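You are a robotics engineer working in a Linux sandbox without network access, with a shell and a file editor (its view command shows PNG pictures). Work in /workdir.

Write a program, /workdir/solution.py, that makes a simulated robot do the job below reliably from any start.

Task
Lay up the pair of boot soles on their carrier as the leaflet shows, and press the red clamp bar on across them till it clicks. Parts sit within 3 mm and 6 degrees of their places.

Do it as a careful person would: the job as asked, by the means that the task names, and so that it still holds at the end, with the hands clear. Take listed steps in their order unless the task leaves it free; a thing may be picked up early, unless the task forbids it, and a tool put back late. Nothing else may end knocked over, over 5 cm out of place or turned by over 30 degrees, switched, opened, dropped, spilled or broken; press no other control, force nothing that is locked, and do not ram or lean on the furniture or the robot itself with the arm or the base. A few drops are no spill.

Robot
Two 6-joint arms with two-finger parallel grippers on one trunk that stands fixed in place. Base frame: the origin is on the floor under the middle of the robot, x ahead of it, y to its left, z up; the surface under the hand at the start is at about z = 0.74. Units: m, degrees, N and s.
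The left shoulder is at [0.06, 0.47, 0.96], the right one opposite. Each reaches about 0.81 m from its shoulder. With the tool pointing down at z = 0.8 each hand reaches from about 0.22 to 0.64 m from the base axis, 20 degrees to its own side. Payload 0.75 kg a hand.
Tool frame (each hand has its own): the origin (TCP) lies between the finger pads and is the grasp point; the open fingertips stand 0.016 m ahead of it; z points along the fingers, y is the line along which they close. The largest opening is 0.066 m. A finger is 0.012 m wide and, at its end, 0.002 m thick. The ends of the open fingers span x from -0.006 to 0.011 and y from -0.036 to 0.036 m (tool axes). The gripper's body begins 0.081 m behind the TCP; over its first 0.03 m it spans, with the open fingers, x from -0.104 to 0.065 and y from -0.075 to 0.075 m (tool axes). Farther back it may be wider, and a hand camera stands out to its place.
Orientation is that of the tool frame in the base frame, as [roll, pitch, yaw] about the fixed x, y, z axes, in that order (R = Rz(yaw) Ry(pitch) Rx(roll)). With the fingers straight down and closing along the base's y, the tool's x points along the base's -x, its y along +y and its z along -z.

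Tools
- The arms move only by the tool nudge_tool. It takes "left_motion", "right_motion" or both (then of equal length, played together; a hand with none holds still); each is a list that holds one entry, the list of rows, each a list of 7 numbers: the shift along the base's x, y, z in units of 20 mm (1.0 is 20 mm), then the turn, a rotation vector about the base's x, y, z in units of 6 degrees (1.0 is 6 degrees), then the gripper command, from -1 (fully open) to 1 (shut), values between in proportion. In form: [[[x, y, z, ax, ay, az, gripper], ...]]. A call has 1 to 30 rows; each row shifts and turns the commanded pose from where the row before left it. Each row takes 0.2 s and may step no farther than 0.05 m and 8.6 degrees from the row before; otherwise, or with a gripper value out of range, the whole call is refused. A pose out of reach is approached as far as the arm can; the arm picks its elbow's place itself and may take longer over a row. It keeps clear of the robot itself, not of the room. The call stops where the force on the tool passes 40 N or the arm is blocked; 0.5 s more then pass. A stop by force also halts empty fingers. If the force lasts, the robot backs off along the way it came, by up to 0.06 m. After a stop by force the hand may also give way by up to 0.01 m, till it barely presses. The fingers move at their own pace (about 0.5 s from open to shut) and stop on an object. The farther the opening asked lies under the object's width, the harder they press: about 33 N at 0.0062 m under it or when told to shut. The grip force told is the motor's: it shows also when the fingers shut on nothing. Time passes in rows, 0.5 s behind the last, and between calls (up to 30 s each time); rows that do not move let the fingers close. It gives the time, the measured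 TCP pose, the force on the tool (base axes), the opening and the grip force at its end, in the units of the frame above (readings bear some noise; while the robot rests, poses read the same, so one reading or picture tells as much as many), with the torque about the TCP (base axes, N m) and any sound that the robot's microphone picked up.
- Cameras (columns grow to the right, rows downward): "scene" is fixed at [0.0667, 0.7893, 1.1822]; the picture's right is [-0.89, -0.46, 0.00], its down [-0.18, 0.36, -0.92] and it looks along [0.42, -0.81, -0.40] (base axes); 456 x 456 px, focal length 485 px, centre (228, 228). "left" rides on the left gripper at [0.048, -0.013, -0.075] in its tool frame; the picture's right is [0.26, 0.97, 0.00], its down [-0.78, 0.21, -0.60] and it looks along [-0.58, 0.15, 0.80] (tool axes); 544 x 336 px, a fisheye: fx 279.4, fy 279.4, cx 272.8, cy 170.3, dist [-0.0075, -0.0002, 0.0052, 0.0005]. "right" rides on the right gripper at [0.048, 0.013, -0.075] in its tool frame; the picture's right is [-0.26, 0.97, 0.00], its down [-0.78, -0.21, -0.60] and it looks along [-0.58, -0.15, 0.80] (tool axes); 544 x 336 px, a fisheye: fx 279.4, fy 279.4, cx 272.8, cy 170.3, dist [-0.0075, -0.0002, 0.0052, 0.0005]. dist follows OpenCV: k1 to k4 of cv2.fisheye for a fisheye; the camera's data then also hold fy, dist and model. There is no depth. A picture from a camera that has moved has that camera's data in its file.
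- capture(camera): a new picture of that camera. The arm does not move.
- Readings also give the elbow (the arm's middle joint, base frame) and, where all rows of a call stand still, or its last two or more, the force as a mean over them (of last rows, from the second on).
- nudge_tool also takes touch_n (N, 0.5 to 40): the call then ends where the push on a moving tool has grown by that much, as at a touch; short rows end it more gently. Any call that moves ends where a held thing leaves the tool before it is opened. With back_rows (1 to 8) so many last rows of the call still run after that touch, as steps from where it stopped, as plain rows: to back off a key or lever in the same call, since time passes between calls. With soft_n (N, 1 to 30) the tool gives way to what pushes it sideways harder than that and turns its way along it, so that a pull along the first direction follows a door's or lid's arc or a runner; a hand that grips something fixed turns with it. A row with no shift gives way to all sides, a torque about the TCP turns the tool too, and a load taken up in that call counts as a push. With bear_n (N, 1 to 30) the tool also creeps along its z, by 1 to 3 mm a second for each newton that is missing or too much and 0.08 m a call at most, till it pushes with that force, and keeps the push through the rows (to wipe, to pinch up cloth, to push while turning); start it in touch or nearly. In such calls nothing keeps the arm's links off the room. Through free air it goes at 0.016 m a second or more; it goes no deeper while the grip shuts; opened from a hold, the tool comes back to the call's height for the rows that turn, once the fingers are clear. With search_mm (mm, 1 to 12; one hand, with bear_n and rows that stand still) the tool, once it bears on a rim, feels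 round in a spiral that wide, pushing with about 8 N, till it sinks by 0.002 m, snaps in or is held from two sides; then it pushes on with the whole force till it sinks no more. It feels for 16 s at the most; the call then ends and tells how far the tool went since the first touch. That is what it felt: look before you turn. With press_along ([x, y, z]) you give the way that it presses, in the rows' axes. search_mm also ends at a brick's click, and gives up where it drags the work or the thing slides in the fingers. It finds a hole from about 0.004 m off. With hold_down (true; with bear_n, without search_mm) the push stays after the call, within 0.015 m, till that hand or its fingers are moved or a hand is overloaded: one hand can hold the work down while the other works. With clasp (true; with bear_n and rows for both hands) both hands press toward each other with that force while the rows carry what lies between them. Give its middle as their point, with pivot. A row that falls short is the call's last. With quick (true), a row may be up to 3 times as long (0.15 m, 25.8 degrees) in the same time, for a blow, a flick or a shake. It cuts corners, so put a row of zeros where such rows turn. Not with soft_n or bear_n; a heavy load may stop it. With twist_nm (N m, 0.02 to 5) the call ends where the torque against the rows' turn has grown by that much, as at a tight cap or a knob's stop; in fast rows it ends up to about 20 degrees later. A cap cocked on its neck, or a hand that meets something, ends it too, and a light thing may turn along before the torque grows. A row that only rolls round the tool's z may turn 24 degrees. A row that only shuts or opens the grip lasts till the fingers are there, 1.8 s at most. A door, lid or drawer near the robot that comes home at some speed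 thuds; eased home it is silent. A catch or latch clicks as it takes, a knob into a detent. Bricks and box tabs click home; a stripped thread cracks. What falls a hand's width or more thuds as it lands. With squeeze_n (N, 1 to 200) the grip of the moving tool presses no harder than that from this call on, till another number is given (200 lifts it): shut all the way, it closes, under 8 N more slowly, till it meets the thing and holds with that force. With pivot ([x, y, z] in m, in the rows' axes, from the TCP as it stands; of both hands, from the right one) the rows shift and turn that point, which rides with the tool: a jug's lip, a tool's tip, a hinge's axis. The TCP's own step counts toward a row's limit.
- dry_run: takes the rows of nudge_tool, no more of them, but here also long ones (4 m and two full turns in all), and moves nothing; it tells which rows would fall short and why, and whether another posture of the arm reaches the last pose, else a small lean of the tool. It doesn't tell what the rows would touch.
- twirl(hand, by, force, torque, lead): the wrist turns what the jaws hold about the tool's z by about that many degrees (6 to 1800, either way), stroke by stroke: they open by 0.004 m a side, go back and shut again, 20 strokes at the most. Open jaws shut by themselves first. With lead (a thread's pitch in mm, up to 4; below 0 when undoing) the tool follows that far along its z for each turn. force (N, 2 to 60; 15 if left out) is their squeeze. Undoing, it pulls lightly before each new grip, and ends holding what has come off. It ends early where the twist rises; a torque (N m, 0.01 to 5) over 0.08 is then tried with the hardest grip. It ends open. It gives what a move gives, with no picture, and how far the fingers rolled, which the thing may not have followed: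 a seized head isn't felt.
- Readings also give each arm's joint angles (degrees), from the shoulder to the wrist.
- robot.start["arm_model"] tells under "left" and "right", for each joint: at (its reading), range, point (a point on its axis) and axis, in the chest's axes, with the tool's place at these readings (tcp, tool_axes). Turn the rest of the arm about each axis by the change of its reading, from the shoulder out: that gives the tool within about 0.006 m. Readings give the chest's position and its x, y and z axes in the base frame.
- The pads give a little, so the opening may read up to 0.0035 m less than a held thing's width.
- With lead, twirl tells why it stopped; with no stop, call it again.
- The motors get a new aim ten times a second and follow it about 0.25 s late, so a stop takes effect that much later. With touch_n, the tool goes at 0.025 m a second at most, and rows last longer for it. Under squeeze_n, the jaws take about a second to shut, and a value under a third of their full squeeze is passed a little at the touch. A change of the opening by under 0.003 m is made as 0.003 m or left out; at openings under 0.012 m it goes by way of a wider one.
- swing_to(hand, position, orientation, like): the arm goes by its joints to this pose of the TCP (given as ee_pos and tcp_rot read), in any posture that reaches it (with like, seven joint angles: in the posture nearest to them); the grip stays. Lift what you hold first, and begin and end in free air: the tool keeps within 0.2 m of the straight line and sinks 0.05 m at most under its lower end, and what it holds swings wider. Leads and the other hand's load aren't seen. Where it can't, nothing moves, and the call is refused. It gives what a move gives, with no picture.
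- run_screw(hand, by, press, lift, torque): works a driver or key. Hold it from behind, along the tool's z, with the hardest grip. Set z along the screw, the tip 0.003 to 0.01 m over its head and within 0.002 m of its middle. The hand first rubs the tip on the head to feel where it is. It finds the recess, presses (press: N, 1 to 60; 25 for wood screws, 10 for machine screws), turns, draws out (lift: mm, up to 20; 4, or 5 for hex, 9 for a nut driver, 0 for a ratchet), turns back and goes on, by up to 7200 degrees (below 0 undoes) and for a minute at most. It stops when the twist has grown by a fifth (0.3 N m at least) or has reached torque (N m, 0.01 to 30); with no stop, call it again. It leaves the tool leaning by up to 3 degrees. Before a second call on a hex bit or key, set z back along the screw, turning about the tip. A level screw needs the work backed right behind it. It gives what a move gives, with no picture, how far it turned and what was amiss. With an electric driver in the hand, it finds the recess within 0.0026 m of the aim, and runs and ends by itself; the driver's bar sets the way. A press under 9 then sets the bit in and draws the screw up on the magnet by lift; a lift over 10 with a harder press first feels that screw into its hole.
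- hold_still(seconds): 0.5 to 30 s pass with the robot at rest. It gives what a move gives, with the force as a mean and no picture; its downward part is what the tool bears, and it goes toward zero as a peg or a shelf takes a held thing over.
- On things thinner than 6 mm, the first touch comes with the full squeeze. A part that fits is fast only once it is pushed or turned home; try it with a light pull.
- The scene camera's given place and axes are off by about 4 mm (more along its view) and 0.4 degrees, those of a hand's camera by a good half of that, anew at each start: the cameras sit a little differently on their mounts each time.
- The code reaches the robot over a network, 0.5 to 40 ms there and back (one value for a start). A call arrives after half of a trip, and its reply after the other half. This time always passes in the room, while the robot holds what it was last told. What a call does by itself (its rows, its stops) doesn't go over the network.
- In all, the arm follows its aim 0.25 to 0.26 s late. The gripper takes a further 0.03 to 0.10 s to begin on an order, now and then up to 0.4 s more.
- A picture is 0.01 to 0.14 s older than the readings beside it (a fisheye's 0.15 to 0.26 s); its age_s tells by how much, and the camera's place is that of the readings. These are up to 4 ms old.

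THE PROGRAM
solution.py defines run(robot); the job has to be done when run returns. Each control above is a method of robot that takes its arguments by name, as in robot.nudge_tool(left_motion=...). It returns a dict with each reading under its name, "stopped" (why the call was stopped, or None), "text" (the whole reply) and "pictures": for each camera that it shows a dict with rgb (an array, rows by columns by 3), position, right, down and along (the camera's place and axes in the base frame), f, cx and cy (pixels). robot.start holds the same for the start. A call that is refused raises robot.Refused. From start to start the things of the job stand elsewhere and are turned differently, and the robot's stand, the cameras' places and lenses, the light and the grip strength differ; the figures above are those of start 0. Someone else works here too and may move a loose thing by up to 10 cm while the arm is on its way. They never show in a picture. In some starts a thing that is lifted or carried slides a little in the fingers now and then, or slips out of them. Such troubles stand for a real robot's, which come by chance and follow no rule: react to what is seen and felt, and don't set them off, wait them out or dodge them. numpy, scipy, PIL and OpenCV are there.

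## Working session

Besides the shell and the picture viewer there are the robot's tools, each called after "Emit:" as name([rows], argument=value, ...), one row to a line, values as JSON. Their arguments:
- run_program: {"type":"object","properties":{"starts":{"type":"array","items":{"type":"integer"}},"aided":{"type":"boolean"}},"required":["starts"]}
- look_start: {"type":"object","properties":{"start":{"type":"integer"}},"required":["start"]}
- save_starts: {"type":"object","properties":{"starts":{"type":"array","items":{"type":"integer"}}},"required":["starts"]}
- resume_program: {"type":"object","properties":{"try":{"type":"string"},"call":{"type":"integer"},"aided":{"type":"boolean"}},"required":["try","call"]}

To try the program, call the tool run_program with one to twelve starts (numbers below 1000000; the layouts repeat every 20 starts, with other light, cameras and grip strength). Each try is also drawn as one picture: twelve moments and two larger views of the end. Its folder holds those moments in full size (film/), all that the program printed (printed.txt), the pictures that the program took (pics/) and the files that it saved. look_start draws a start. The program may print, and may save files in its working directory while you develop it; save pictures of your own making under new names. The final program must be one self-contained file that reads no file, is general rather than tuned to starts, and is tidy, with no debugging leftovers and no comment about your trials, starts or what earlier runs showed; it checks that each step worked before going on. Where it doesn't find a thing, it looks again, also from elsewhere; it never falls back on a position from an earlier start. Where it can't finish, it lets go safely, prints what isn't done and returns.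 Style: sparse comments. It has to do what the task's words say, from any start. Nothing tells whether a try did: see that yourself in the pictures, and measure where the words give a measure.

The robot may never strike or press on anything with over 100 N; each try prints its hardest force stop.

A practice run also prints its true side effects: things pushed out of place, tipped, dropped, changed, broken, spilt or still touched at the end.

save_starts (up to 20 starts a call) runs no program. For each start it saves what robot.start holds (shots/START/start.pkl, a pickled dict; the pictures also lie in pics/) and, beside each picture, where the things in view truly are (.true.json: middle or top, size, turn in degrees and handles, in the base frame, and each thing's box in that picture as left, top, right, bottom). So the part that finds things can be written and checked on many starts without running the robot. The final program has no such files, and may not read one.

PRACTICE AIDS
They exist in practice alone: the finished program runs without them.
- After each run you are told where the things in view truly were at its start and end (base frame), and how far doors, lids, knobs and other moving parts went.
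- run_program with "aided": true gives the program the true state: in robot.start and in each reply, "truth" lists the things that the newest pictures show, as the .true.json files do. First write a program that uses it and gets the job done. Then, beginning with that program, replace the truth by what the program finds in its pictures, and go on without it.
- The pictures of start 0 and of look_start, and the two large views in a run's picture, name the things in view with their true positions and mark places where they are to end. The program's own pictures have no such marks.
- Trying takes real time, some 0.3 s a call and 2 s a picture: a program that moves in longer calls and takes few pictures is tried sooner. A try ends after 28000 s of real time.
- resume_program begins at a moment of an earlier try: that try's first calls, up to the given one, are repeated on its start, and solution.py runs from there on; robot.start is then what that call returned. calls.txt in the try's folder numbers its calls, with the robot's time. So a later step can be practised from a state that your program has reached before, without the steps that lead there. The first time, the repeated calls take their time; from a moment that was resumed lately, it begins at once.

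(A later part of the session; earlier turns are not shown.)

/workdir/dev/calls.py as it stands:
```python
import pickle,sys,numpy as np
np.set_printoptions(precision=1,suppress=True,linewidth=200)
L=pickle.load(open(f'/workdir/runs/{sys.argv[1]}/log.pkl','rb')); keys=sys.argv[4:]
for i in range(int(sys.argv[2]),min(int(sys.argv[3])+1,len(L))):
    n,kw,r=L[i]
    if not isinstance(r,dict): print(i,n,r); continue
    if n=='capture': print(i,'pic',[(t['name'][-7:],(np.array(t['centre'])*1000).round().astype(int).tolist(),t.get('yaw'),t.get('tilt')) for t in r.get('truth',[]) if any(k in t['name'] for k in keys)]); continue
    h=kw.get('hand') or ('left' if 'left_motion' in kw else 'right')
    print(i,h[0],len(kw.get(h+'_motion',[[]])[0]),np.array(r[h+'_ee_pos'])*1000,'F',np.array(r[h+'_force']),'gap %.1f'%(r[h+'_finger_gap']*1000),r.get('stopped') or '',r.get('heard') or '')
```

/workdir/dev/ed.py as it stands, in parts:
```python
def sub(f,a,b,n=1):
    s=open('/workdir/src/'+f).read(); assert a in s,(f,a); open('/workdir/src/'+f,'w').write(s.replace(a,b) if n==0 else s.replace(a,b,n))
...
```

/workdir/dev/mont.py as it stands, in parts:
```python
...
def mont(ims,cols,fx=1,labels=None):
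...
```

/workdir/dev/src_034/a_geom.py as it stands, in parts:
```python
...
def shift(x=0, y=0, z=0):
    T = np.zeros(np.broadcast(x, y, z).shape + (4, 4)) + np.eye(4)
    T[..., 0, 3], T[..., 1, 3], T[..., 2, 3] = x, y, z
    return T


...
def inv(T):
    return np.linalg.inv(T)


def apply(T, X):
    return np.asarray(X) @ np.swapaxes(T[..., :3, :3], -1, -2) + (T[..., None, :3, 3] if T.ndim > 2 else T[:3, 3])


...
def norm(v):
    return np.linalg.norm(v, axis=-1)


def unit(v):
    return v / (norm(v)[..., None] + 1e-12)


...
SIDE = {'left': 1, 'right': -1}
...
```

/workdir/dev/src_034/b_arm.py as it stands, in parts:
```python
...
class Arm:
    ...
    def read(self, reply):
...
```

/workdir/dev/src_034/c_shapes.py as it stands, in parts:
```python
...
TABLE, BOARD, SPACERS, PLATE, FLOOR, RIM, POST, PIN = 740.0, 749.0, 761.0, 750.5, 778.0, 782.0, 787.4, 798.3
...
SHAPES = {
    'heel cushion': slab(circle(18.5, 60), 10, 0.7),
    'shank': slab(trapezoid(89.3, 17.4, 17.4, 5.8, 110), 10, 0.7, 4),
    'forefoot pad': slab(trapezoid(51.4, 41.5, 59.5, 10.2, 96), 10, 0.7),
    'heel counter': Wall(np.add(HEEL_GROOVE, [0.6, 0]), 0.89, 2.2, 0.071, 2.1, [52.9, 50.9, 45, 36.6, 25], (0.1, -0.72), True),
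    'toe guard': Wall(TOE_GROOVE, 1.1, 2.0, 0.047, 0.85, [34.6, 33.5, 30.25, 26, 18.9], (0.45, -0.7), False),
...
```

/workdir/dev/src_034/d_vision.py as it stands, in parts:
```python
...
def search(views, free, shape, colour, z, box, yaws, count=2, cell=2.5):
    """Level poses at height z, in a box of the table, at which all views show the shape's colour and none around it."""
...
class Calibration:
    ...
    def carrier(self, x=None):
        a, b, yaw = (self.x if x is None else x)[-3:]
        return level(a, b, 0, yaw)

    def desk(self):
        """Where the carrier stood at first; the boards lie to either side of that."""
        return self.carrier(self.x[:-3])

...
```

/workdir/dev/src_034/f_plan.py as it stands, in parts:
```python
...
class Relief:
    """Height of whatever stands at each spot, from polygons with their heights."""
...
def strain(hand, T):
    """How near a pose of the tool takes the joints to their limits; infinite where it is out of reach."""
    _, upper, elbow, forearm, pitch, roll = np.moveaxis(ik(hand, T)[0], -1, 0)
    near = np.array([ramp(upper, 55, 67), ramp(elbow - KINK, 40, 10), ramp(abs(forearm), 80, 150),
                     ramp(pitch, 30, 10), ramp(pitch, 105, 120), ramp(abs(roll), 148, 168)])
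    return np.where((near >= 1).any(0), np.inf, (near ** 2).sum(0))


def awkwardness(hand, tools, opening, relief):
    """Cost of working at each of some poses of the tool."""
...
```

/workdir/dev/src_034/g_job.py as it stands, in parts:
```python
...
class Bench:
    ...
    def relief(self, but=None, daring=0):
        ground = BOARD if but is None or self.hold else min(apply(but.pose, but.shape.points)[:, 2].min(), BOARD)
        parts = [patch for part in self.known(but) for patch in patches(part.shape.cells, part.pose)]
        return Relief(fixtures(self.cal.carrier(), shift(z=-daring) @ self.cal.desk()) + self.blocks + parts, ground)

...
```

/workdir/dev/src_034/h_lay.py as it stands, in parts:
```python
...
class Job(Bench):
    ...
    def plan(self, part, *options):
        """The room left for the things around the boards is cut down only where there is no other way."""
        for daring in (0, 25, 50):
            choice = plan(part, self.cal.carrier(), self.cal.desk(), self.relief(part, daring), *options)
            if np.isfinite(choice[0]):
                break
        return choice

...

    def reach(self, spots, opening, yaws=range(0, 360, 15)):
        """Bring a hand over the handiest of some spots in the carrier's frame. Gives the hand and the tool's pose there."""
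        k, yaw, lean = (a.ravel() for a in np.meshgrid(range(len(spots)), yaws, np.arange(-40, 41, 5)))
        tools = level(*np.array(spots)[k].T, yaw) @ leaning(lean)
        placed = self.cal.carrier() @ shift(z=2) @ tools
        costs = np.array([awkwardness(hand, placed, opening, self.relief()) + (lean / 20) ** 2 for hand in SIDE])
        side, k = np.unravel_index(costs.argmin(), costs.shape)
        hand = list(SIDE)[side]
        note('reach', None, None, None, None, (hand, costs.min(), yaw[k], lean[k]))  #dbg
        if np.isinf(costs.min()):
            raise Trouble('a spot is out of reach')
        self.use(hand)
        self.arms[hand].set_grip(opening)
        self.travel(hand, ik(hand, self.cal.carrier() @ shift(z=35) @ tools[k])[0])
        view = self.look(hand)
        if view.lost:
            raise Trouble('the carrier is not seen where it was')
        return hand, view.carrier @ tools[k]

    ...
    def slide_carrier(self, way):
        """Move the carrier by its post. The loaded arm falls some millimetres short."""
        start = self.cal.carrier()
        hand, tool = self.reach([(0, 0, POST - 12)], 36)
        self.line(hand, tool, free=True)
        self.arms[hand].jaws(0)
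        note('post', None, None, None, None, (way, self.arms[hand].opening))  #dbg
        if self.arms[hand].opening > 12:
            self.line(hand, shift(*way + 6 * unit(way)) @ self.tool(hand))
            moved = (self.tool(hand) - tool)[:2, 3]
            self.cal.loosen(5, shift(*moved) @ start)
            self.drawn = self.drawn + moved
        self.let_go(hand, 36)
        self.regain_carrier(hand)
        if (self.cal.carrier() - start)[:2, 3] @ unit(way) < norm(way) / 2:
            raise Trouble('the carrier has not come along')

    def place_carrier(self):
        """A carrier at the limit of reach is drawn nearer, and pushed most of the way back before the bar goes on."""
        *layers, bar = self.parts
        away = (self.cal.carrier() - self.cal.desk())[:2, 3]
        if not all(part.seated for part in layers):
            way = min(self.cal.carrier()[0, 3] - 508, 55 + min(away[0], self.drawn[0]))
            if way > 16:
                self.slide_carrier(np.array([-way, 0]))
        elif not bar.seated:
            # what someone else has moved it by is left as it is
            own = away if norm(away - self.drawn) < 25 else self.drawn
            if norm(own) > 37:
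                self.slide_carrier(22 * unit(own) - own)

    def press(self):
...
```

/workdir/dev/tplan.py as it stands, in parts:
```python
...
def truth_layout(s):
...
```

```bash
cd /workdir && for r in 034_start277 033_start257 034_start261 034_start273 034_start266; do for c in $(grep ' post ' runs/$r/notes.txt | cut -d' ' -f1); do echo $r $c; grep "^$((c-4)) .*reach" runs/$r/notes.txt; python3 dev/calls.py $r $c $((c+3)) carrier; done; done; sed -n 1,140p src/a_geom.py
```

```text
034_start277 40
36 t107 reach  right 2.3852416139652766 45 -30
40 r 2 [584.5 -57.9 789.3] F [-1.6 -0.9  0. ] gap 17.6  
41 r 12 [530.8 -62.7 789.3] F [ 5.6 -0.3  1.1] gap 17.6  
42 r 1 [530.7 -62.6 789.2] F [1.8 0.8 0.5] gap 17.6  
43 r 2 [530.5 -62.3 789.3] F [ 1.5  1.3 -0.8] gap 35.8  
034_start277 541
537 t1133 reach  right 1.0360198740511453 195 20
541 r 2 [531.4 -61.2 792.8] F [-2.3 -2.   0.6] gap 17.6  
542 r 9 [557.9 -52.7 793.1] F [-7.5 -3.8 -3.5] gap 17.6  
543 r 1 [557.9 -52.8 793. ] F [-0.4 -0.2  2.8] gap 17.6  
544 r 2 [557.7 -52.9 792.6] F [ 3.4  3.8 -1. ] gap 35.5  
033_start257 40
36 t107 reach  right 2.3739613874148446 45 -30
40 r 2 [585.6 -56.2 795.5] F [-1.4 -1.4  0.9] gap 17.6  
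41 r 12 [532.1 -60.2 795.5] F [ 3.9  1.4 -0.4] gap 17.6  
42 r 1 [531.9 -60.1 795.5] F [ 1.9  1.2 -3.2] gap 17.6  
43 r 2 [532.3 -60.  795.7] F [1.2 0.9 0.1] gap 35.6  
033_start257 462
458 t1065 reach  right 0.9771043098559669 30 -15
462 r 2 [532.4 -60.2 792.8] F [3.2 2.6 2.7] gap 17.6  
463 r 10 [553.8 -54.2 793. ] F [-5.8 -2.1 -8. ] gap 17.6  
464 r 1 [553.6 -55.  793. ] F [7.1 6.7 2.1] gap 17.6  
465 r 2 [553.3 -55.  792.9] F [-2.5 -1.6 -0.4] gap 35.6  
034_start261 40
36 t107 reach  right 0.6985384344913745 45 -15
40 r 2 [536.2 -53.  796.4] F [-1.9 -1.8 -0.3] gap 17.8  
41 r 9 [512.7 -57.7 796.3] F [ 3.6 -1.  -0.2] gap 17.8  
42 r 1 [512.7 -57.7 796.2] F [3.3 3.1 0.6] gap 17.8  
43 r 2 [512.7 -57.8 796.1] F [ 2.6  3.5 -0.7] gap 35.7  
034_start273 40
36 t108 reach  right 1.8140722516408632 45 -25
40 r 2 [536.6  -4.8 800.5] F [-2.9 -2.3  0.5] gap 17.6  
41 r 9 [510.6 -11.3 800.3] F [5.6 1.7 0.9] gap 17.6  
42 r 1 [510.6 -11.4 800.2] F [-0.3  0.  -0.6] gap 17.6  
43 r 2 [510.6 -11.4 800.4] F [-0.7 -0.5 -0.3] gap 35.6  
034_start266 44
44 l 2 [596.   48.6 794.7] F [ 2.1 -2.1  3.7] gap 17.4  
45 l 12 [543.6  56.6 794.6] F [ 4.9 -0.5 -1.1] gap 17.4  
46 l 1 [543.7  56.8 794.6] F [ 2.4 -1.9 -0.4] gap 17.4  
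47 l 2 [543.9  57.  794.6] F [ 2.5 -1.  -1.6] gap 36.6  
034_start266 630
626 t1327 reach  left 1.0364447614001755 165 20
630 l 2 [540.   47.  795.6] F [ 1.  -1.5  1.7] gap 17.4  
631 l 10 [577.8  40.1 817.8] F [ -6.    6.4 -14.4] gap 17.4  
632 l 1 [574.1  42.2 809.1] F [ -4.8   4.5 -18.5] gap 17.4  
633 l 2 [577.5  39.7 818.1] F [-3.8  3.7 -1.2] gap 35.5  
"""Lay up a pair of boot soles on their carrier and press the clamp bar on. Lengths in mm, angles in degrees."""
import contextlib
import copy

import cv2
import numpy as np
from scipy.interpolate import CubicSpline
from scipy.ndimage import gaussian_filter1d
from scipy.spatial.transform import Rotation

# ---------------------------------------------------------------- geometry


def turn(axis, angle):
    a = np.radians(angle)
    i, j = (axis + 1) % 3, (axis + 2) % 3
    T = np.zeros(np.shape(a) + (4, 4))
    T[..., axis, axis] = T[..., 3, 3] = 1
    T[..., i, i] = T[..., j, j] = np.cos(a)
    T[..., j, i] = np.sin(a)
    T[..., i, j] = -np.sin(a)
    return T


def shift(x=0, y=0, z=0):
    T = np.zeros(np.broadcast(x, y, z).shape + (4, 4)) + np.eye(4)
    T[..., 0, 3], T[..., 1, 3], T[..., 2, 3] = x, y, z
    return T


def level(x, y, z, yaw):
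    return shift(x, y, z) @ turn(2, yaw)


def pose(R, p):
    T = shift(*p)
    T[:3, :3] = R
    return T


def inv(T):
    return np.linalg.inv(T)


def apply(T, X):
    return np.asarray(X) @ np.swapaxes(T[..., :3, :3], -1, -2) + (T[..., None, :3, 3] if T.ndim > 2 else T[:3, 3])


def twist(d):
    return pose(Rotation.from_rotvec(d[3:], degrees=True).as_matrix(), d[:3])


def gap_between(A, B):
    """Shift and rotation vector that take B to A, in the common frame."""
    return np.r_[A[:3, 3] - B[:3, 3], Rotation.from_matrix(A[:3, :3] @ B[:3, :3].T).as_rotvec(degrees=True)]


def heading(T):
    return np.degrees(np.arctan2(T[..., 1, 0], T[..., 0, 0]))


def tilt(T):
    return np.degrees(np.arccos(np.clip(T[..., 2, 2], -1, 1)))


def levelled(T, point):
    return level(*apply(T, point), heading(T)) @ shift(*-point)


def wrap(a, period=360):
    return (a + period / 2) % period - period / 2


def norm(v):
    return np.linalg.norm(v, axis=-1)


def unit(v):
    return v / (norm(v)[..., None] + 1e-12)


# ---------------------------------------------------------------- kinematics

SIDE = {'left': 1, 'right': -1}
UPPER, KINK, FORE, HAND = 305.85, 11.227, 300.0, 199.8
DOWN = turn(1, 180)


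def shoulder(hand):
    return np.array([60, 470 * SIDE[hand], 960.0])


def links(hand, q):
    """Frames at the six joints, then the tool's."""
    q = np.moveaxis(np.asarray(q, float), -1, 0)
    F = [shift(*shoulder(hand)) @ turn(2, q[0])]
    F.append(F[-1] @ turn(1, q[1] + KINK))
    F.append(F[-1] @ shift(z=UPPER) @ turn(1, q[2] - KINK))
    F.append(F[-1] @ shift(z=FORE) @ turn(2, q[3]))
    F.append(F[-1] @ turn(1, q[4]))
    F.append(F[-1] @ turn(2, q[5]))
    return F + [F[-1] @ shift(z=HAND)]


def fk(hand, q):
    return links(hand, q)[-1]


def ik(hand, T, straightest=1.0):
    """Joint angles, and by how much the wrist falls short with the elbow no straighter than given."""
    W = T[..., :3, 3] - HAND * T[..., :3, 2] - shoulder(hand)
    waist = np.degrees(np.arctan2(W[..., 1], W[..., 0]))
    longest = np.sqrt(UPPER ** 2 + FORE ** 2 + 2 * UPPER * FORE * np.cos(np.radians(straightest)))
    bend = np.arccos((np.minimum(norm(W), longest) ** 2 - UPPER ** 2 - FORE ** 2) / (2 * UPPER * FORE))
    slope = np.arctan2(norm(W[..., :2]), W[..., 2])
    upper = np.degrees(slope - np.arctan2(FORE * np.sin(bend), UPPER + FORE * np.cos(bend)))
    M = turn(1, -upper - np.degrees(bend)) @ turn(2, -waist) @ T
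    wrist = np.degrees(np.arctan2(M[..., 1, 2], M[..., 0, 2])), tilt(M), np.degrees(np.arctan2(M[..., 2, 1], -M[..., 2, 0]))
    return np.stack([waist, upper - KINK, np.degrees(bend) + KINK, *wrist], -1), np.maximum(norm(W) - longest, 0)


def joint_axes(F):
    return np.array([f[:3, k] for f, k in zip(F, (2, 1, 1, 2, 1, 2))]), np.array([f[:3, 3] for f in F[:6]])


def jacobian(hand, q, point=(0, 0, 0)):
    """Shift of a point of the tool and turn of the tool for one degree of each joint."""
    F = links(hand, q)
    axes, origins = joint_axes(F)
    return np.vstack([np.radians(np.cross(axes, apply(F[-1], point) - origins)).T, axes.T])


def gravity(hand, q):
    """Torque of the arm's own weight at each joint, N m."""
    F = links(hand, q)
    axes, origins = joint_axes(F)
    torque = np.zeros(6)
    for mass, link, centre in ((0.79, 1, (0, 0, 208)), (0.85, 2, (0, 0, 186)), (0.9, 5, (-12, 0, 75))):
        torque[:link + 1] += (np.cross(apply(F[link], centre) - origins, [0, 0, -9.81e-3 * mass]) * axes).sum(1)[:link + 1]
    return torque
```

```bash
cd /workdir && cat src/b_arm.py; python3 dev/t19.py '02[2-9]*' '03[0-2]*' | grep -v '^[^ ]* \[[^]]*\] $' | cut -c1-200
```

```text
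# ---------------------------------------------------------------- one soft arm


class Trouble(Exception):
    pass


class Arm:
    """Drives one arm in read joint angles, allowing for the sag and the friction of its joints."""
    SAG = np.array([0, -0.1, 0.35, 0, 0.05, 0]), np.array([0, 0.165, 0, 1.2, 0.3, -2.0])
    BAND = np.array([0.12, 0.5, 0.28, 0.14, 0.17, 0.22]), np.array([0, 0.072, 0, 0, 0, 0])

    def __init__(self, robot, hand):
        self.robot, self.hand = robot, hand
        self.grip, self.trim, self.heard = -1.0, np.zeros(6), ''
        self.read(robot.start)
        self.aim, self.goal, self.astray = self.q, self.q, True

    def read(self, reply):
        h = self.hand
        self.reply = reply
        self.heard += str(reply.get('heard') or '')
        self.opening = reply[h + '_finger_gap'] * 1000
        self.force = np.array(reply[h + '_force'])  #dbg
        R = Rotation.from_euler('xyz', reply[h + '_tcp_rot'], degrees=True).as_matrix()
        T = pose(R, np.array(reply[h + '_ee_pos']) * 1000)
        q = np.array(reply[h + '_joint angles'])[[0, 1, 3, 4, 5, 6]] * np.where([1, 0, 0, 1, 0, 1], -SIDE[h], 1)
        weight = np.r_[[1 / 0.08 ** 2] * 3, [1 / 0.04 ** 2] * 3]
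        J = jacobian(h, q)
        self.q = q + np.linalg.solve(J.T * weight @ J + np.eye(6) / 0.04 ** 2, J.T * weight @ gap_between(T, fk(h, q)))

    def sync(self, q):
        """An absolute move, after which the commanded pose is known."""
        aim = q - self.spring(q)[0]
        T = fk(self.hand, aim)
        angles = Rotation.from_matrix(T[:3, :3]).as_euler('xyz', degrees=True)
        self.read(self.robot.swing_to(hand=self.hand, position=(T[:3, 3] / 1000).tolist(), orientation=angles.tolist()))
        self.aim, self.astray = aim, False

    def withdraw(self):
        self.nudge([[0, 0, 0.7, 0, 0, 0, self.grip]] * 5)
        self.sync(ik(self.hand, fk(self.hand, self.q), 25)[0].clip(-170, 170))

    def spring(self, q):
        torque = gravity(self.hand, q)
        return self.SAG[0] + self.SAG[1] * torque + self.trim, self.BAND[0] + self.BAND[1] * abs(torque)

    def send(self, aims, **options):
        rows = []
        for aim in aims:
            start, count = self.aim, 0
            while True:
                count += 1
                T = fk(self.hand, np.linspace(start, aim, count + 1))
                steps = np.array([gap_between(b, a) for a, b in zip(T, T[1:])])
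                if norm(steps[:, :3]).max() < 48 and norm(steps[:, 3:]).max() < 8.4:
                    break
            rows += [[*(d / [20, 20, 20, 6, 6, 6]).tolist(), float(self.grip)] for d in steps]
            self.aim = np.array(aim)
        for k in range(0, len(rows), 30):
            self.nudge(rows[k:k + 30], **options)
            if self.reply['stopped']:
                self.astray = True
                raise Trouble(f"the {self.hand} arm stopped: {self.reply['stopped']}")

    def nudge(self, rows, **options):
        self.read(self.robot.nudge_tool(**{self.hand + '_motion': [rows]}, **options))

    def follow(self, path, free, onward):
        """Run through joint angles, one row each; then take the tension out so that the arm does not creep.

        Free moves show the sag. An onward move starts from where the last one was meant to end, and so keeps its error."""
        path = np.vstack([self.goal if onward else self.q, path])
        aims, way, self.goal = [], np.zeros(6), path[-1]
        for a, b in zip(path, path[1:]):
            sag, band = self.spring(a)
            new = np.where(abs(b - a) > 0.02, np.sign(b - a), way)
            if not aims or new[1] != way[1]:
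                aims.append(a - sag + 0.8 * band * new)
            way = new
            sag, band = self.spring(b)
            aims.append(b - sag + band * way)
        self.send(aims + [aims[-1]] * 2 + [path[-1] - sag])
        if free:
            self.trim += 0.25 * (self.q - path[-1]).clip(-0.5, 0.5) * (np.ptp(path, axis=0) > 1)

    def rest(self):
        self.send([self.q - self.spring(self.q)[0]])

        self.grip = float(np.clip(1 - opening / 33, -1, 1))

    def jaws(self, opening):
        self.set_grip(opening)
        self.send([self.aim] * 2)
022_start61 [538 -50] 41 (-28 -4 -1)
022_start66 [538  50] 42 (-30 6 0) 142 lefopa(-31 10 1) 203 rifopa(-29 0 0)
022_start71 [488   0] 447 clba(-4 4 0)
022_start73 [538   0] 41 (-27 -6 0) 430 clba(-28 -10 -1)
022_start75 [488 100] 217 rifopa(5 -1 0)
022_start76 [438 -50] 153 lefopa(1 4 1)
022_start78 [538  50] 43 (-29 5 1)Traceback (most recent call last):
  File "/workdir/dev/t19.py", line 5, in <module>
    L=pickle.load(open(d+'/log.pkl','rb')); out=[]; C0=last=None
                  ~~~~^^^^^^^^^^^^^^^^^^^
FileNotFoundError: [Errno 2] No such file or directory: '/workdir/runs/023_start64/log.pkl'
```

```bash
cd /workdir && cat > /tmp/e1.py <<'E'
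exec(open('/workdir/dev/ed.py').read())
sub('h_lay.py','''    def reach(self, spots, opening, yaws=range(0, 360, 15)):
        """Bring a hand over the handiest of some spots in the carrier's frame. Gives the hand and the tool's pose there."""
''','''    def reach(self, spots, opening, yaws=range(0, 360, 15), way=(0, 0)):
        """Bring a hand over the handiest of some spots in the carrier's frame, from where it is to go on some way.

        Gives the hand and the tool's pose there."""
''')
sub('h_lay.py','''        costs = np.array([awkwardness(hand, placed, opening, self.relief()) + (lean / 20) ** 2 for hand in SIDE])
''','''        costs = [(awkwardness(hand, placed, opening, self.relief()), strain(hand, shift(*way) @ placed)) for hand in SIDE]
        costs = np.max(costs, 1) + (lean / 20) ** 2
''')
sub('h_lay.py','''        start = self.cal.carrier()
        hand, tool = self.reach([(0, 0, POST - 12)], 36)
''','''        start, stroke = self.cal.carrier(), way + 6 * unit(way)
        hand, tool = self.reach([(0, 0, POST - 12)], 36, way=stroke)
''')
sub('h_lay.py','shift(*way + 6 * unit(way)) @ self.tool(hand)','shift(*stroke) @ self.tool(hand)')
sub('h_lay.py','''            if norm(own) > 37:
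                self.slide_carrier(22 * unit(own) - own)
''','''            for way in (rest * unit(own) - own for rest in (22, 30, 38) if norm(own) > max(rest + 8, 38)):
                if plan(bar, shift(*way + 5 * unit(way)) @ self.cal.carrier(), self.cal.desk(), Relief([], TABLE))[0] < 6:
                    return self.slide_carrier(way)
''')
sub('h_lay.py','is drawn nearer, and pushed most of the way back before the bar goes on.','is drawn nearer, and later pushed back as far as the bar can still be put on.')
E
python3 /tmp/e1.py; dev/n.sh 034_start264 37 330 130 | grep -n -i 'shank\|TROUBLE\|reach' | head -60; ls runs/034_start264 runs/034_start264/pics | head -20
```

```text
21:96 plan left shank left 0.3 15
22:100 left shank sh0.84 n110 [0.24 0.32 1.02 0.33 -0.06 0.29 0.84 0.9 ]
36:137 TROUBLE the left arm stopped: stopped in row 8 (left hand): the held thing left the tool; the commanded pose is now the measur
37:146 left shank sh0.92 n330 [-0.93 1.17 11.33 0.69 0.57 -2.35 0.92 0.9 ]
38:146 left shank sh0.92 n330 [1.45 -1.25 -5.44 0.67 0.55 -2.35 0.92 0.87]
39:146 left shank sh0.84 n330 [-14.19 1.01 10.98 0.55 1.09 -2.51 0.84 1.22]
40:150 left shank sh0.82 n220 [-0.1 -0.45 -0.88 -0.64 -0.52 0.15 0.82 0.05]
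41:150 left shank sh0.65 n220 [0.42 -1.19 -0.28 1.33 0.1 -0.36 0.65 91.37]
42:150 left shank sh0.83 n220 [0.12 -0.54 -0.27 -0.78 0.11 -0.07 0.83 0.79]
44:152 plan right shank right 26.7 10
45:155 right shank sh0.87 n102 [-0.31 0.54 0.95 -0.19 -0.05 0.11 0.87 0.43]
46:165 TROUBLE the fingers missed the right shank
47:167 plan right shank right 26.0 20
48:169 right shank sh0.36 n66 [4.03 -8.64 -0.15 -0.01 0.02 -4.44 0.36 0.02]
49:175 right shank sh0.91 n120 [-0.23 -4.32 7.52 -0.32 0.48 0.01 0.91 0.58]
50:175 right shank sh0.85 n124 [4.47 -4.46 7.12 -0.17 0.2 0.24 0.85 0.26]
51:179 right shank sh0.72 n110 [-0.13 1.12 0.91 -0.04 -0.11 0.25 0.72 0.52]
52:179 right shank sh0.87 n114 [-0.4 1.03 -4.08 -0.18 -0.21 -0.05 0.87 89.46]
53:179 reach right 13.797922947664006 0.13778142698323848 0
54:209 right shank sh0.51 n182 [3.33 -2.5 5.08 0.17 0.25 0.81 0.51 0.3 ]
55:209 right shank sh0.65 n182 [-4.48 2.56 8.24 0.51 0.16 -0.49 0.56 0.54]
56:209 right shank sh0.52 n171 [4.21 -4.74 2.5 0.03 -0.15 6.74 0.52 0.16]
57:213 right shank sh0.51 n220 [3.99 6.24 -0.75 -0.08 -0.19 -6.36 0.51 0.45]
58:213 right shank sh0.49 n220 [-1.26 -3.15 -3.42 -0.26 -0.16 2.31 0.49 89.79]
59:215 right shank sh0.45 n330 [0.05 1.86 -0.12 -0.46 -0.08 -2.18 0.45 0.17]
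60:215 right shank sh0.52 n312 [-2.62 0.36 1.81 0.18 0.17 4.88 0.52 23.27]
61:215 plan right shank left 33.3 -30
62:218 right shank sh0.35 n110 [3.4 6.36 -0.04 -0.03 -0.09 3.58 0.35 23.34]
63:224 right shank sh0.56 n318 [1.53 2.82 2.63 -0.08 -0.33 1.49 0.56 0.34]
64:224 right shank sh0.47 n323 [-0.94 2.43 1.38 -0.19 -0.37 -3.96 0.47 0.42]
65:224 right shank sh0.49 n330 [1.77 2.52 1.94 -0.65 0.35 -0.41 0.49 0.73]
66:229 right shank sh0.53 n220 [-0.79 0.95 0.84 -0.29 -0.12 -1.27 0.53 0.58]
67:229 right shank sh0.41 n220 [-0.11 1.99 3.28 -0.09 0.13 2.52 0.41 90.33]
68:231 right shank sh0.50 n330 [3.33 -0.29 -0.65 0.06 0.51 1.63 0.5 0.32]
69:231 right shank sh0.50 n322 [-1.89 1.92 0.42 -0.1 0.44 2.06 0.5 28.47]
70:253 right shank sh0.48 n185 [2.17 -2.62 3.98 0.05 -0.24 4.79 0.48 0.25]
71:253 right shank sh0.56 n149 [4.17 -4.62 -1.46 0.01 -0.05 -4.78 0.56 0.06]
72:253 right shank sh0.49 n171 [0.52 -0.96 2.91 -0.18 0.53 4.99 0.49 0.56]
73:257 right shank sh0.43 n220 [2.47 0.69 0.89 0.05 -0.04 -1.3 0.43 0.11]
74:257 right shank sh0.36 n220 [-0.41 -1.74 0.37 -0.42 -0.05 -2.01 0.36 90.26]
75:259 right shank sh0.41 n330 [0.74 0.17 0.29 0.22 0.36 -0.07 0.41 0.39]
76:259 right shank sh0.50 n330 [-0.45 -1.47 -0.48 0.08 -0.24 4.61 0.5 21.32]
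77:259 plan right shank left 34.9 -30
78:262 right shank sh0.30 n110 [4.83 0.84 -0.58 0.03 0.13 2.71 0.3 21.24]
79:268 right shank sh0.55 n319 [4.83 2.13 1.12 -0.11 -0.2 3.12 0.55 0.23]
80:268 right shank sh0.47 n330 [-0.68 2.12 2.77 -0.23 0.22 -1.61 0.47 0.32]
81:268 right shank sh0.49 n322 [-1.02 3.82 0.23 -0.14 -0.42 -2.49 0.49 0.44]
82:273 right shank sh0.46 n220 [1.39 -0.35 -2.28 -0.09 -0.42 -0.08 0.46 0.64]
83:273 right shank sh0.45 n220 [-2.58 2.24 1.64 -0.05 -0.01 1.9 0.45 90.05]
84:275 right shank sh0.50 n330 [-1.55 0.13 -0.82 -0.3 -0.33 -1.03 0.5 1.06]
85:275 right shank sh0.49 n310 [-1.96 -1.72 -1.2 -0.04 -0.11 -4.16 0.49 27.18]
86:275 plan right shank left 32.6 -40
87:277 right shank sh0.49 n110 [-2.31 -0.11 1.85 -0.02 0.09 1.05 0.49 0.99]
88:283 right shank sh0.53 n330 [2.85 2.18 1.78 -0.04 0.37 2.72 0.53 0.37]
89:283 right shank sh0.47 n330 [4.69 -0.23 -2.44 -0.1 0.11 5.7 0.47 0.14]
90:283 right shank sh0.43 n330 [3.77 3.7 0.94 0.14 0.4 -0.47 0.43 0.42]
91:288 right shank sh0.47 n220 [-2.07 0.05 1.5 -0.16 -0.12 -4.56 0.47 0.31]
92:288 right shank sh0.46 n220 [0.78 1.28 0.1 -0.38 0.04 -0.31 0.46 90.63]
93:290 right shank sh0.49 n330 [2.39 0.48 -1.24 -0.02 0.61 3.48 0.49 0.89]
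94:290 right shank sh0.51 n324 [-0.86 1.28 -0.01 0.01 0.6 -0.93 0.51 29.16]
runs/034_start264:
calls.txt
film
film.png
log.pkl
notes.txt
pics
printed.txt
solution.py

runs/034_start264/pics:
000_left.json
000_left.png
000_right.json
000_right.png
000_scene.json
000_scene.png
006_left.json
006_left.png
009_left.json
```

```bash
cd /workdir && python3 dev/calls.py 034_start264 152 180 shank insole | cut -c1-260; ls runs/034_start264/pics | grep png | tr '\n' ' ' | cut -c1-1500; cat dev/mont.py; cat dev/replay.py
```

```text
152 pic [('n shank', [466, 24, 777], -92.0, 0), (' insole', [500, -440, 763], -93.0, 0), ('n shank', [534, -385, 754], -93.0, 0), (' insole', [487, 329, 763], -90.0, 0)]
153 l 28 [355.2 421.4 999.5] F [-0.1  0.6 -0.1] gap 65.9  
154 r 24 [ 537.6 -388.2  817.2] F [ 0.7  0.5 -0.5] gap 65.9  
155 pic [('n shank', [466, 24, 777], -92.0, 0), (' insole', [500, -440, 763], -93.0, 0), ('n shank', [534, -385, 754], -93.0, 0), (' insole', [487, 329, 763], -90.0, 0)]
156 r 2 [ 537.6 -388.3  817.3] F [ 1.   0.1 -0.2] gap 33.0  
157 r 12 [ 539.1 -386.2  778.2] F [1.9 0.4 4.4] gap 33.0  
158 r 10 [ 539.1 -385.   777.4] F [0.4 1.2 5.3] gap 32.6  
159 r 10 [ 539.9 -385.2  777.5] F [1.2 1.3 5.3] gap 33.0  
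160 r 10 [ 539.4 -385.7  777.6] F [-5.2 -0.4  7. ] gap 33.0  
161 r 2 [ 540.4 -385.3  778.6] F [-3.1  0.4  1.2] gap 0.0  
162 r 1 [ 539.5 -385.7  777.4] F [5.6 1.8 3.2] gap 0.0  
163 r 2 [ 539.6 -385.2  777.7] F [3.7 1.3 1. ] gap 33.0  
164 r 11 [ 537.9 -386.5  821.8] F [-0.3 -0.8 -0.3] gap 33.0  
165 r 2 [ 538.1 -386.4  822.1] F [-1.3 -0.4 -0.7] gap 65.9  
166 r 25 [ 428.5 -121.5  969.7] F [1.1 0.8 0.2] gap 65.9  
167 pic [('n shank', [466, 24, 777], -92.0, 0), (' insole', [496, -444, 763], -100.0, 0), ('n shank', [534, -398, 754], -90.0, 0), (' insole', [487, 329, 763], -90.0, 0)]
168 r 30 [ 528.2 -393.9  811.5] F [ 0.4  0.2 -2.1] gap 65.9  
169 pic [('n shank', [466, 24, 777], -92.0, 0), (' insole', [496, -444, 763], -100.0, 0), ('n shank', [534, -398, 754], -90.0, 0), (' insole', [487, 329, 763], -90.0, 0)]
170 r 23 [ 538.2 -476.6  950.3] F [ 3.4 -0.2  0.7] gap 65.9  
171 pic [('n shank', [466, 24, 777], -92.0, 0), (' insole', [496, -444, 763], -100.0, 0), ('n shank', [534, -398, 754], -90.0, 0), (' insole', [487, 329, 763], -90.0, 0)]
172 r 26 [ 442.  -375.5  951.5] F [ 1.8 -0.3  0.8] gap 65.9  
173 pic [('n shank', [466, 24, 777], -92.0, 0), (' insole', [496, -444, 763], -100.0, 0), ('n shank', [534, -398, 754], -90.0, 0), (' insole', [487, 329, 763], -90.0, 0)]
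174 r 25 [ 559.3 -301.8  950.6] F [-0.4  0.2  0.4] gap 65.9  
175 pic [('n shank', [466, 24, 777], -92.0, 0), (' insole', [496, -444, 763], -100.0, 0), ('n shank', [534, -398, 754], -90.0, 0), (' insole', [487, 329, 763], -90.0, 0)]
176 r 14 [ 565.3 -362.1  876.5] F [ 1.2  0.1 -0.2] gap 65.9  
177 pic [('n shank', [466, 24, 777], -92.0, 0), (' insole', [496, -444, 763], -100.0, 0), ('n shank', [534, -398, 754], -90.0, 0), (' insole', [487, 329, 763], -90.0, 0)]
178 r 24 [ 489.5 -377.8  874.1] F [ 0.6  0.2 -1. ] gap 65.9  
179 pic [('n shank', [466, 24, 777], -92.0, 0), (' insole', [496, -444, 763], -100.0, 0), ('n shank', [534, -398, 754], -90.0, 0), (' insole', [487, 329, 763], -90.0, 0)]
180 r 15 [ 534.1 -382.   798.3] F [0.5 0.4 0.3] gap 0.0  
000_left.png 000_right.png 000_scene.png 006_left.png 009_left.png 012_left.png 016_left.png 020_left.png 023_left.png 026_left.png 031_right.png 034_right.png 037_right.png 041_right.png 045_right.png 048_right.png 051_right.png 055_left.png 061_left.png 064_left.png 072_left.png 074_left.png 080_left.png 086_left.png 088_left.png 092_right.png 098_right.png 100_right.png 106_right.png 108_right.png 114_right.png 119_right.png 122_right.png 127_left.png 135_left.png 137_left.png 143_left.png 145_left.png 157_left.png 159_left.png 163_left.png 165_left.png 172_left.png 176_left.png 178_left.png 180_left.png 182_left.png 185_left.png 188_right.png 201_right.png 204_right.png 206_right.png 208_right.png 210_right.png 213_right.png 215_right.png 217_right.png 220_right.png 223_right.png 226_right.png 228_right.png 230_right.png 233_right.png 235_right.png 237_right.png 239_right.png 243_left.png 245_left.png 248_left.png 250_left.png 253_left.png 255_left.png 258_left.png 261_left.png 263_left.png 265_left.png 267_left.png 270_left.png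 273_left.png 276_right.png 278_right.png 281_right.png 284_right.png 286_right.png 288_right.png 291_left.png 293_left.png 297_left.png 299_left.png 301_left.png 303_left.png 307_left.png 309_left.png 311_left.png 313_left.png 315_left.png 318_left.png 321_left.png 323_left.png 325_left.png 327_left.png 329_left.png 331_left.png 335_left.png 337_left.png 340_left.png 342_left.png 344_left.png 347_left.png 350_left.png 352_left.png 355_left.png 358
import cv2, numpy as np
def mont(ims,cols,fx=1,labels=None):
    out=[]
    for k,i in enumerate(ims):
        i=cv2.resize(i,None,fx=fx,fy=fx,interpolation=cv2.INTER_CUBIC if fx>1 else cv2.INTER_AREA) if fx!=1 else i.copy()
        i=np.ascontiguousarray(i)
        if labels is not None: cv2.putText(i,str(labels[k]),(4,16),0,.55,(0,0,0),3); cv2.putText(i,str(labels[k]),(4,16),0,.55,(255,255,255),1)
        out.append(i)
    H=max(i.shape[0] for i in out);W=max(i.shape[1] for i in out)
    out=[np.pad(i,((0,H-i.shape[0]),(0,W-i.shape[1]),(0,0))) for i in out]
    while len(out)%cols: out.append(np.zeros_like(out[0]))
    return np.vstack([np.hstack(out[i:i+cols]) for i in range(0,len(out),cols)])
"""replay a run through its own solution.py (or the current sources) and collect the notes with views"""
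import sys,pickle,glob,cv2,numpy as np
exec(open('/workdir/dev/mont.py').read())
class End(BaseException): pass
class Fake:
    class Refused(Exception): pass
    def __init__(s,run,stop):
        s.dir=glob.glob(f'/workdir/runs/{run}')[0]; s.log=pickle.load(open(s.dir+'/log.pkl','rb')); s.start=s.log[0][2]; s.k=0; s.stop=stop
        s.files=sorted((f for f in glob.glob(s.dir+'/pics/*.png') if not f.split('/')[-1].startswith('000')),key=lambda f:int(f.split('/')[-1].split('_')[0]))[-sum(l[0]=='capture' for l in s.log):]
    def __getattr__(s,name):
        def call(**kw):
            s.k+=1
            if s.k>=len(s.log) or s.k>s.stop: raise End
            n,k,r=s.log[s.k]
            if n!=name: print('diverged at',s.k,n,name); raise End
            if isinstance(r,str): raise s.Refused(r)
            return dict(r,pictures={c:dict(p,rgb=cv2.imread(s.files.pop(0))[...,::-1].copy()) for c,p in r.get('pictures',{}).items()})
        return call
def replay(run,stop=10**9,current=False,patch=None,want=None):
    G={}; F=Fake(run,stop); N=[]
    src=''.join(open(f).read() for f in sorted(glob.glob('/workdir/src/[a-y]_*.py'))) if current else open(F.dir+'/solution.py').read().split('\nimport pickle, traceback')[0]
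    exec(compile(src,'sol','exec'),G)
    def note(what,view,fit,shape,free,data):
        if want is not None and F.k not in want: return
        if view is not None: import copy; view=copy.copy(view)
        N.append(dict(call=F.k,what=what,view=view,fit=fit,shape=shape,free=free,data=data))
    G['note']=note
    init=G['View'].__init__; old=[]
    def vinit(v,*a):
        init(v,*a); old.append(v)
        if len(old)>14: o=old.pop(0); o.likeness={}
    G['View'].__init__=vinit
    if patch: patch(G)
    if 'SKIP' in open(F.dir+'/notes.txt').read():
        _lay=G['Job'].lay
        def lay(s,part):
            try: _lay(s,part)
            except G['Trouble'] as t: G['note']('SKIP',None,None,None,None,str(t))
        G['Job'].lay=lay
    G['job']=job=G['Job'](F)
    try: job.work()
    except (End,TypeError): pass
    except G['Trouble'] as e: print('Trouble',e)
    return G,N
def draw(G,n,fx=1.2,T=None):
    v=n['view']; im=v.rgb[...,::-1].copy(); im[n['free']==0]=im[n['free']==0]*.8+[0,0,30]
    im=cv2.resize(im.clip(0,255).astype(np.uint8),None,fx=fx,fy=fx,interpolation=cv2.INTER_CUBIC)
    for u in (G['outline'](v,n['shape'],n['fit'].T if T is None else T,n['free'])[1]+.5)*fx-.5: cv2.circle(im,(int(u[0]*16),int(u[1]*16)),10,(255,0,255),-1,cv2.LINE_AA,4)
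    cv2.putText(im,'%d %s %.2f'%(n['call'],n['what'],n['fit'].share),(4,16),0,.55,(0,0,0),3); cv2.putText(im,'%d %s %.2f'%(n['call'],n['what'],n['fit'].share),(4,16),0,.55,(255,255,255),1)
    return im
np.set_printoptions(precision=2,suppress=True,linewidth=190)
if __name__=='__main__':
    want=[a.split(':') for a in sys.argv[2:]]
    G,N=replay(sys.argv[1],max(int(w[0]) for w in want),want=[int(w[0]) for w in want]); ims=[]
    for w in want:
        c=[n for n in N if n['call']==int(w[0]) and n['view'] is not None and (w[1] in n['what'] if len(w)>1 else True)]
        ims.append(draw(G,c[-1]))
    cv2.imwrite('/workdir/v/a.png',mont(ims,min(3,len(ims))))
```

```bash
cd /workdir && python3 dev/replay.py 034_start264 155:shank 169:shank 171:carrier 177:carrier 179:shank 2>&1 | tail -3; python3 - <<'E'
import cv2,glob
exec(open('/workdir/dev/mont.py').read())
d='/workdir/runs/034_start264/pics/'
ims=[cv2.imread(d+f) for f in ('188_right.png','201_right.png','204_right.png','206_right.png','210_right.png','213_right.png')]
cv2.imwrite('/workdir/v/b.png',mont(ims,3,1.1))
E
```

```text
    ims.append(draw(G,c[-1]))
                      ~^^^^
IndexError: list index out of range
```

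View /workdir/v/b.png

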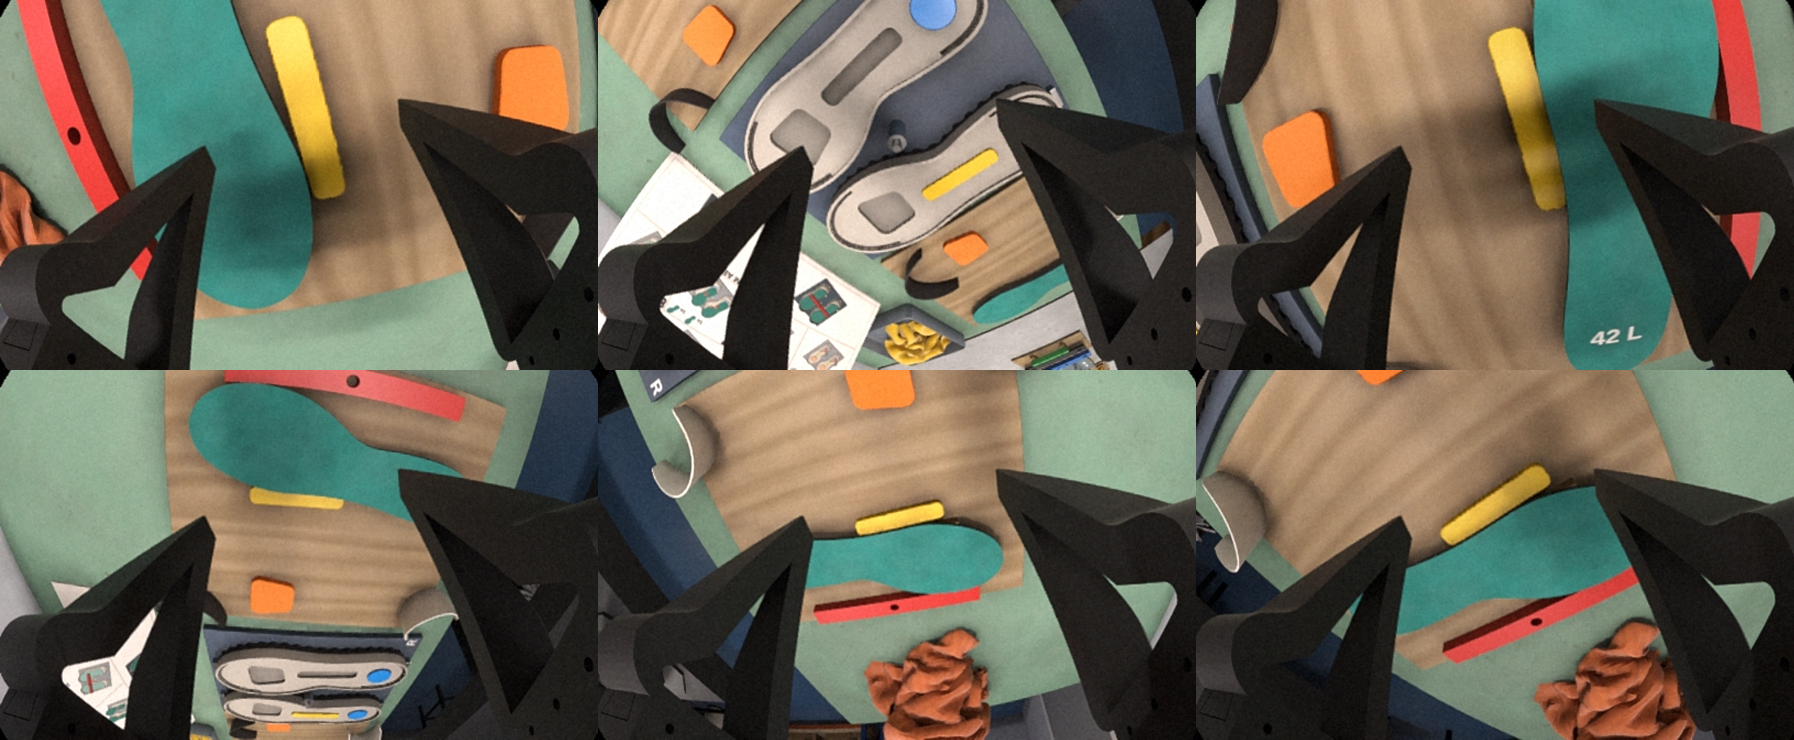

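```bash
cd /workdir && cat > dev/t31.py <<'E'
exec(open('/workdir/dev/tplan.py').read().split("if __name__")[0])
from scipy.spatial.distance import cdist
for s in range(20):
    try: D,tr=truth_layout(s)
    except Exception as e: print(s,e); continue
    P={n:apply(T,(SHAPES.get(n) or SHAPES[n.split(' ',1)[1]]).points)[:,:2] for n,T in tr.items()}
    g=sorted((cdist(P[a],P[b]).min(),a,b) for a in P for b in P if a<b)
    print(s,len(P),[(round(d),a,b) for d,a,b in g[:3]])
    if s==4: print({n:T[:2,3].round() for n,T in tr.items()})
E
python3 dev/t31.py; python3 - <<'E'
import pickle,numpy as np,glob
for d in sorted(glob.glob('/workdir/runs/*_start*')):
    n=int(d.split('start')[-1])
    if n%20!=4: continue
    try: L=pickle.load(open(d+'/log.pkl','rb'))
    except: continue
    last=None;o=[]
    for i,l in enumerate(L):
        if len(l)!=3 or not isinstance(l[2],dict): continue
        for t in l[2].get('truth') or []:
            if t['name']=='nylon shank' and t['centre'][1]<-.2:
                p=(np.array(t['centre'][:2])*1000).round()
                if last is None or abs(p-last).max()>2: o.append((i,p.tolist(),t['yaw'])); last=p
    print(d[14:],o[:4])
E
```

```text
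0 13 [(9, 'left insole', 'right shank'), (14, 'clamp bar', 'left insole'), (31, 'left forefoot pad', 'left toe guard')]
1 13 [(23, 'right heel cushion', 'right shank'), (25, 'clamp bar', 'left insole'), (39, 'left forefoot pad', 'left toe guard')]
2 13 [(7, 'left insole', 'right shank'), (15, 'clamp bar', 'left insole'), (21, 'left shank', 'right insole')]
3 13 [(18, 'left insole', 'right shank'), (27, 'clamp bar', 'left insole'), (31, 'right forefoot pad', 'right toe guard')]
4 13 [(1, 'left insole', 'right shank'), (15, 'clamp bar', 'left insole'), (31, 'left forefoot pad', 'left toe guard')]
{'left heel counter': array([334., 147.]), 'left toe guard': array([582., 158.]), 'left heel cushion': array([458., 145.]), 'left shank': array([478., 228.]), 'left forefoot pad': array([533., 150.]), 'left insole': array([ 501., -435.]), 'right heel counter': array([ 333., -227.]), 'right toe guard': array([ 663., -214.]), 'right heel cushion': array([ 479., -255.]), 'right shank': array([ 534., -386.]), 'right forefoot pad': array([ 554., -263.]), 'right insole': array([487., 324.]), 'clamp bar': array([ 497., -513.])}
5 13 [(15, 'clamp bar', 'left insole'), (24, 'left insole', 'right shank'), (31, 'left forefoot pad', 'left toe guard')]
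6 13 [(11, 'left insole', 'right shank'), (15, 'clamp bar', 'left insole'), (28, 'right forefoot pad', 'right heel cushion')]
7 13 [(15, 'clamp bar', 'left insole'), (22, 'left shank', 'left toe guard'), (29, 'right forefoot pad', 'right shank')]
8 13 [(1, 'left insole', 'right shank'), (14, 'clamp bar', 'left insole'), (19, 'right forefoot pad', 'right heel cushion')]
9 13 [(2, 'left insole', 'right shank'), (15, 'clamp bar', 'left insole'), (22, 'right heel cushion', 'right shank')]
10 13 [(13, 'left insole', 'right shank'), (15, 'clamp bar', 'left insole'), (20, 'right forefoot pad', 'right heel cushion')]
11 13 [(15, 'clamp bar', 'left insole'), (31, 'left forefoot pad', 'left toe guard'), (32, 'left forefoot pad', 'left heel cushion')]
12 13 [(3, 'left insole', 'right shank'), (15, 'clamp bar', 'left insole'), (17, 'left shank', 'right insole')]
13 13 [(15, 'clamp bar', 'left insole'), (17, 'left insole', 'right shank'), (27, 'right forefoot pad', 'right heel cushion')]
14 13 [(15, 'clamp bar', 'left insole'), (25, 'right forefoot pad', 'right shank'), (26, 'right heel counter', 'right heel cushion')]
15 13 [(15, 'clamp bar', 'left insole'), (19, 'left shank', 'right insole'), (28, 'right heel cushion', 'right shank')]
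16 13 [(10, 'left insole', 'right shank'), (16, 'clamp bar', 'left insole'), (27, 'left shank', 'right insole')]
17 13 [(3, 'left shank', 'right insole'), (15, 'clamp bar', 'left insole'), (26, 'left forefoot pad', 'left shank')]
18 13 [(11, 'left insole', 'right shank'), (15, 'clamp bar', 'left insole'), (27, 'left forefoot pad', 'left heel cushion')]
19 13 [(15, 'left shank', 'left toe guard'), (21, 'left forefoot pad', 'left shank'), (23, 'left insole', 'right shank')]
020_start24 [(0, [534.0, -386.0], -93.0), (114, [515.0, -260.0], 17.0)]
022_start64 [(0, [534.0, -385.0], -93.0), (119, [522.0, -301.0], -10.0), (141, [453.0, -265.0], 107.0)]
024_start84 [(0, [534.0, -386.0], -93.0), (192, [535.0, -382.0], -93.0), (195, [516.0, -251.0], 17.0)]
027_start124 [(0, [534.0, -385.0], -93.0), (117, [534.0, -390.0], -88.0), (131, [534.0, -387.0], -88.0)]
031_start144 [(0, [534.0, -385.0], -93.0), (124, [513.0, -237.0], 29.0)]
032_start84 [(0, [534.0, -386.0], -93.0)]
033_start244 [(0, [534.0, -385.0], -93.0), (205, [534.0, -382.0], -89.0)]
034_start264 [(0, [534.0, -385.0], -93.0), (161, [535.0, -389.0], -90.0), (163, [534.0, -398.0], -90.0), (182, [539.0, -420.0], -65.0)]
```

```bash
cd /workdir && cat > dev/t32.py <<'E'
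exec(open('/workdir/dev/tplan.py').read().split("if __name__")[0])
for s in range(20):
    D,tr=truth_layout(s)
    for a,b in (('right shank','left insole'),('left shank','right insole')):
        I=apply(inv(tr[a])@tr[b],SHAPES[b].rings[:,0])[:,:2]
        g=[abs(I[abs(I[:,0]-x)<7,1]).min(initial=99)-8.7 for x in range(-40,41,10)]
        if min(g)<14: print(s,a,np.round(g))
E
python3 dev/t32.py; python3 - <<'E'
import glob,re,numpy as np
# servo error at the pick, by kind
R={}
for d in sorted(glob.glob('/workdir/runs/03[0-4]*/notes.txt')):
    k=None
    for l in open(d):
        if ' plan ' in l: k=' '.join(l.split()[3:-3]).replace('left ','').replace('right ','')
        if ' at  ' in l:
            v=[float(x) for x in re.search(r'\[(.*)\]',l).group(1).split()]; R.setdefault(k,[]).append(v)
for k,v in R.items():
    v=np.array(v); print(k,len(v),np.percentile(abs(v[:,:3]),[50,90,99],axis=0).round(1).tolist())
E
grep -h 'plan .*shank' runs/03[0-4]*/notes.txt | awk '{print $7}' | sort -n | tail -30 | tr '\n' ' '
```

```text
0 right shank [39. 29. 23. 19. 16. 14. 12.  9.  7.]
4 right shank [7. 7. 5. 4. 2. 1. 0. 0. 0.]
6 right shank [10. 10. 10. 10. 12. 13. 18. 25. 90.]
8 right shank [-6.  4. 16. 30. 90. 90. 90. 90. 90.]
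9 right shank [90. 90. 90. 90. 78. 53. 31.  7. -7.]
10 right shank [12. 17. 22. 28. 34. 41. 50. 90. 90.]
12 right shank [79. 69. 58. 47. 34. 23. 14.  6.  0.]
16 right shank [32. 27. 22. 18. 14. 12. 10. 10. 10.]
17 left shank [-3. 19. 90. 90. 90. 90. 90. 90. 90.]
18 right shank [76. 71. 65. 58. 49. 40. 29. 19.  9.]
heel cushion 100 [[0.6, 0.4, 0.6], [1.2, 1.0, 1.5], [2.0, 1.3, 3.4]]
shank 98 [[0.7, 0.4, 0.7], [1.7, 1.4, 1.6], [2.6, 2.1, 4.5]]
forefoot pad 132 [[0.6, 0.5, 0.6], [1.3, 1.2, 1.4], [2.1, 1.9, 1.8]]
heel counter 95 [[0.7, 0.8, 1.0], [1.5, 1.7, 1.8], [2.3, 2.3, 2.8]]
toe guard 122 [[0.6, 0.5, 0.8], [1.6, 1.5, 2.5], [2.8, 2.2, 3.6]]
insole 171 [[0.7, 0.6, 0.6], [2.0, 1.3, 1.6], [3.9, 2.1, 4.6]]
clamp bar 58 [[0.9, 0.5, 0.7], [3.7, 1.3, 1.3], [8.5, 3.4, 5.1]]
None 151 [[0.5, 0.5, 0.5], [1.3, 1.5, 1.1], [2.2, 2.7, 2.0]]
2.5 2.6 2.7 9.1 9.7 12.6 14.7 17.4 17.7 18.0 20.2 20.5 21.9 23.2 23.8 24.9 26.0 26.0 26.0 26.7 26.8 26.8 26.9 26.9 28.1 32.6 33.3 34.9 37.9 42.7 
```

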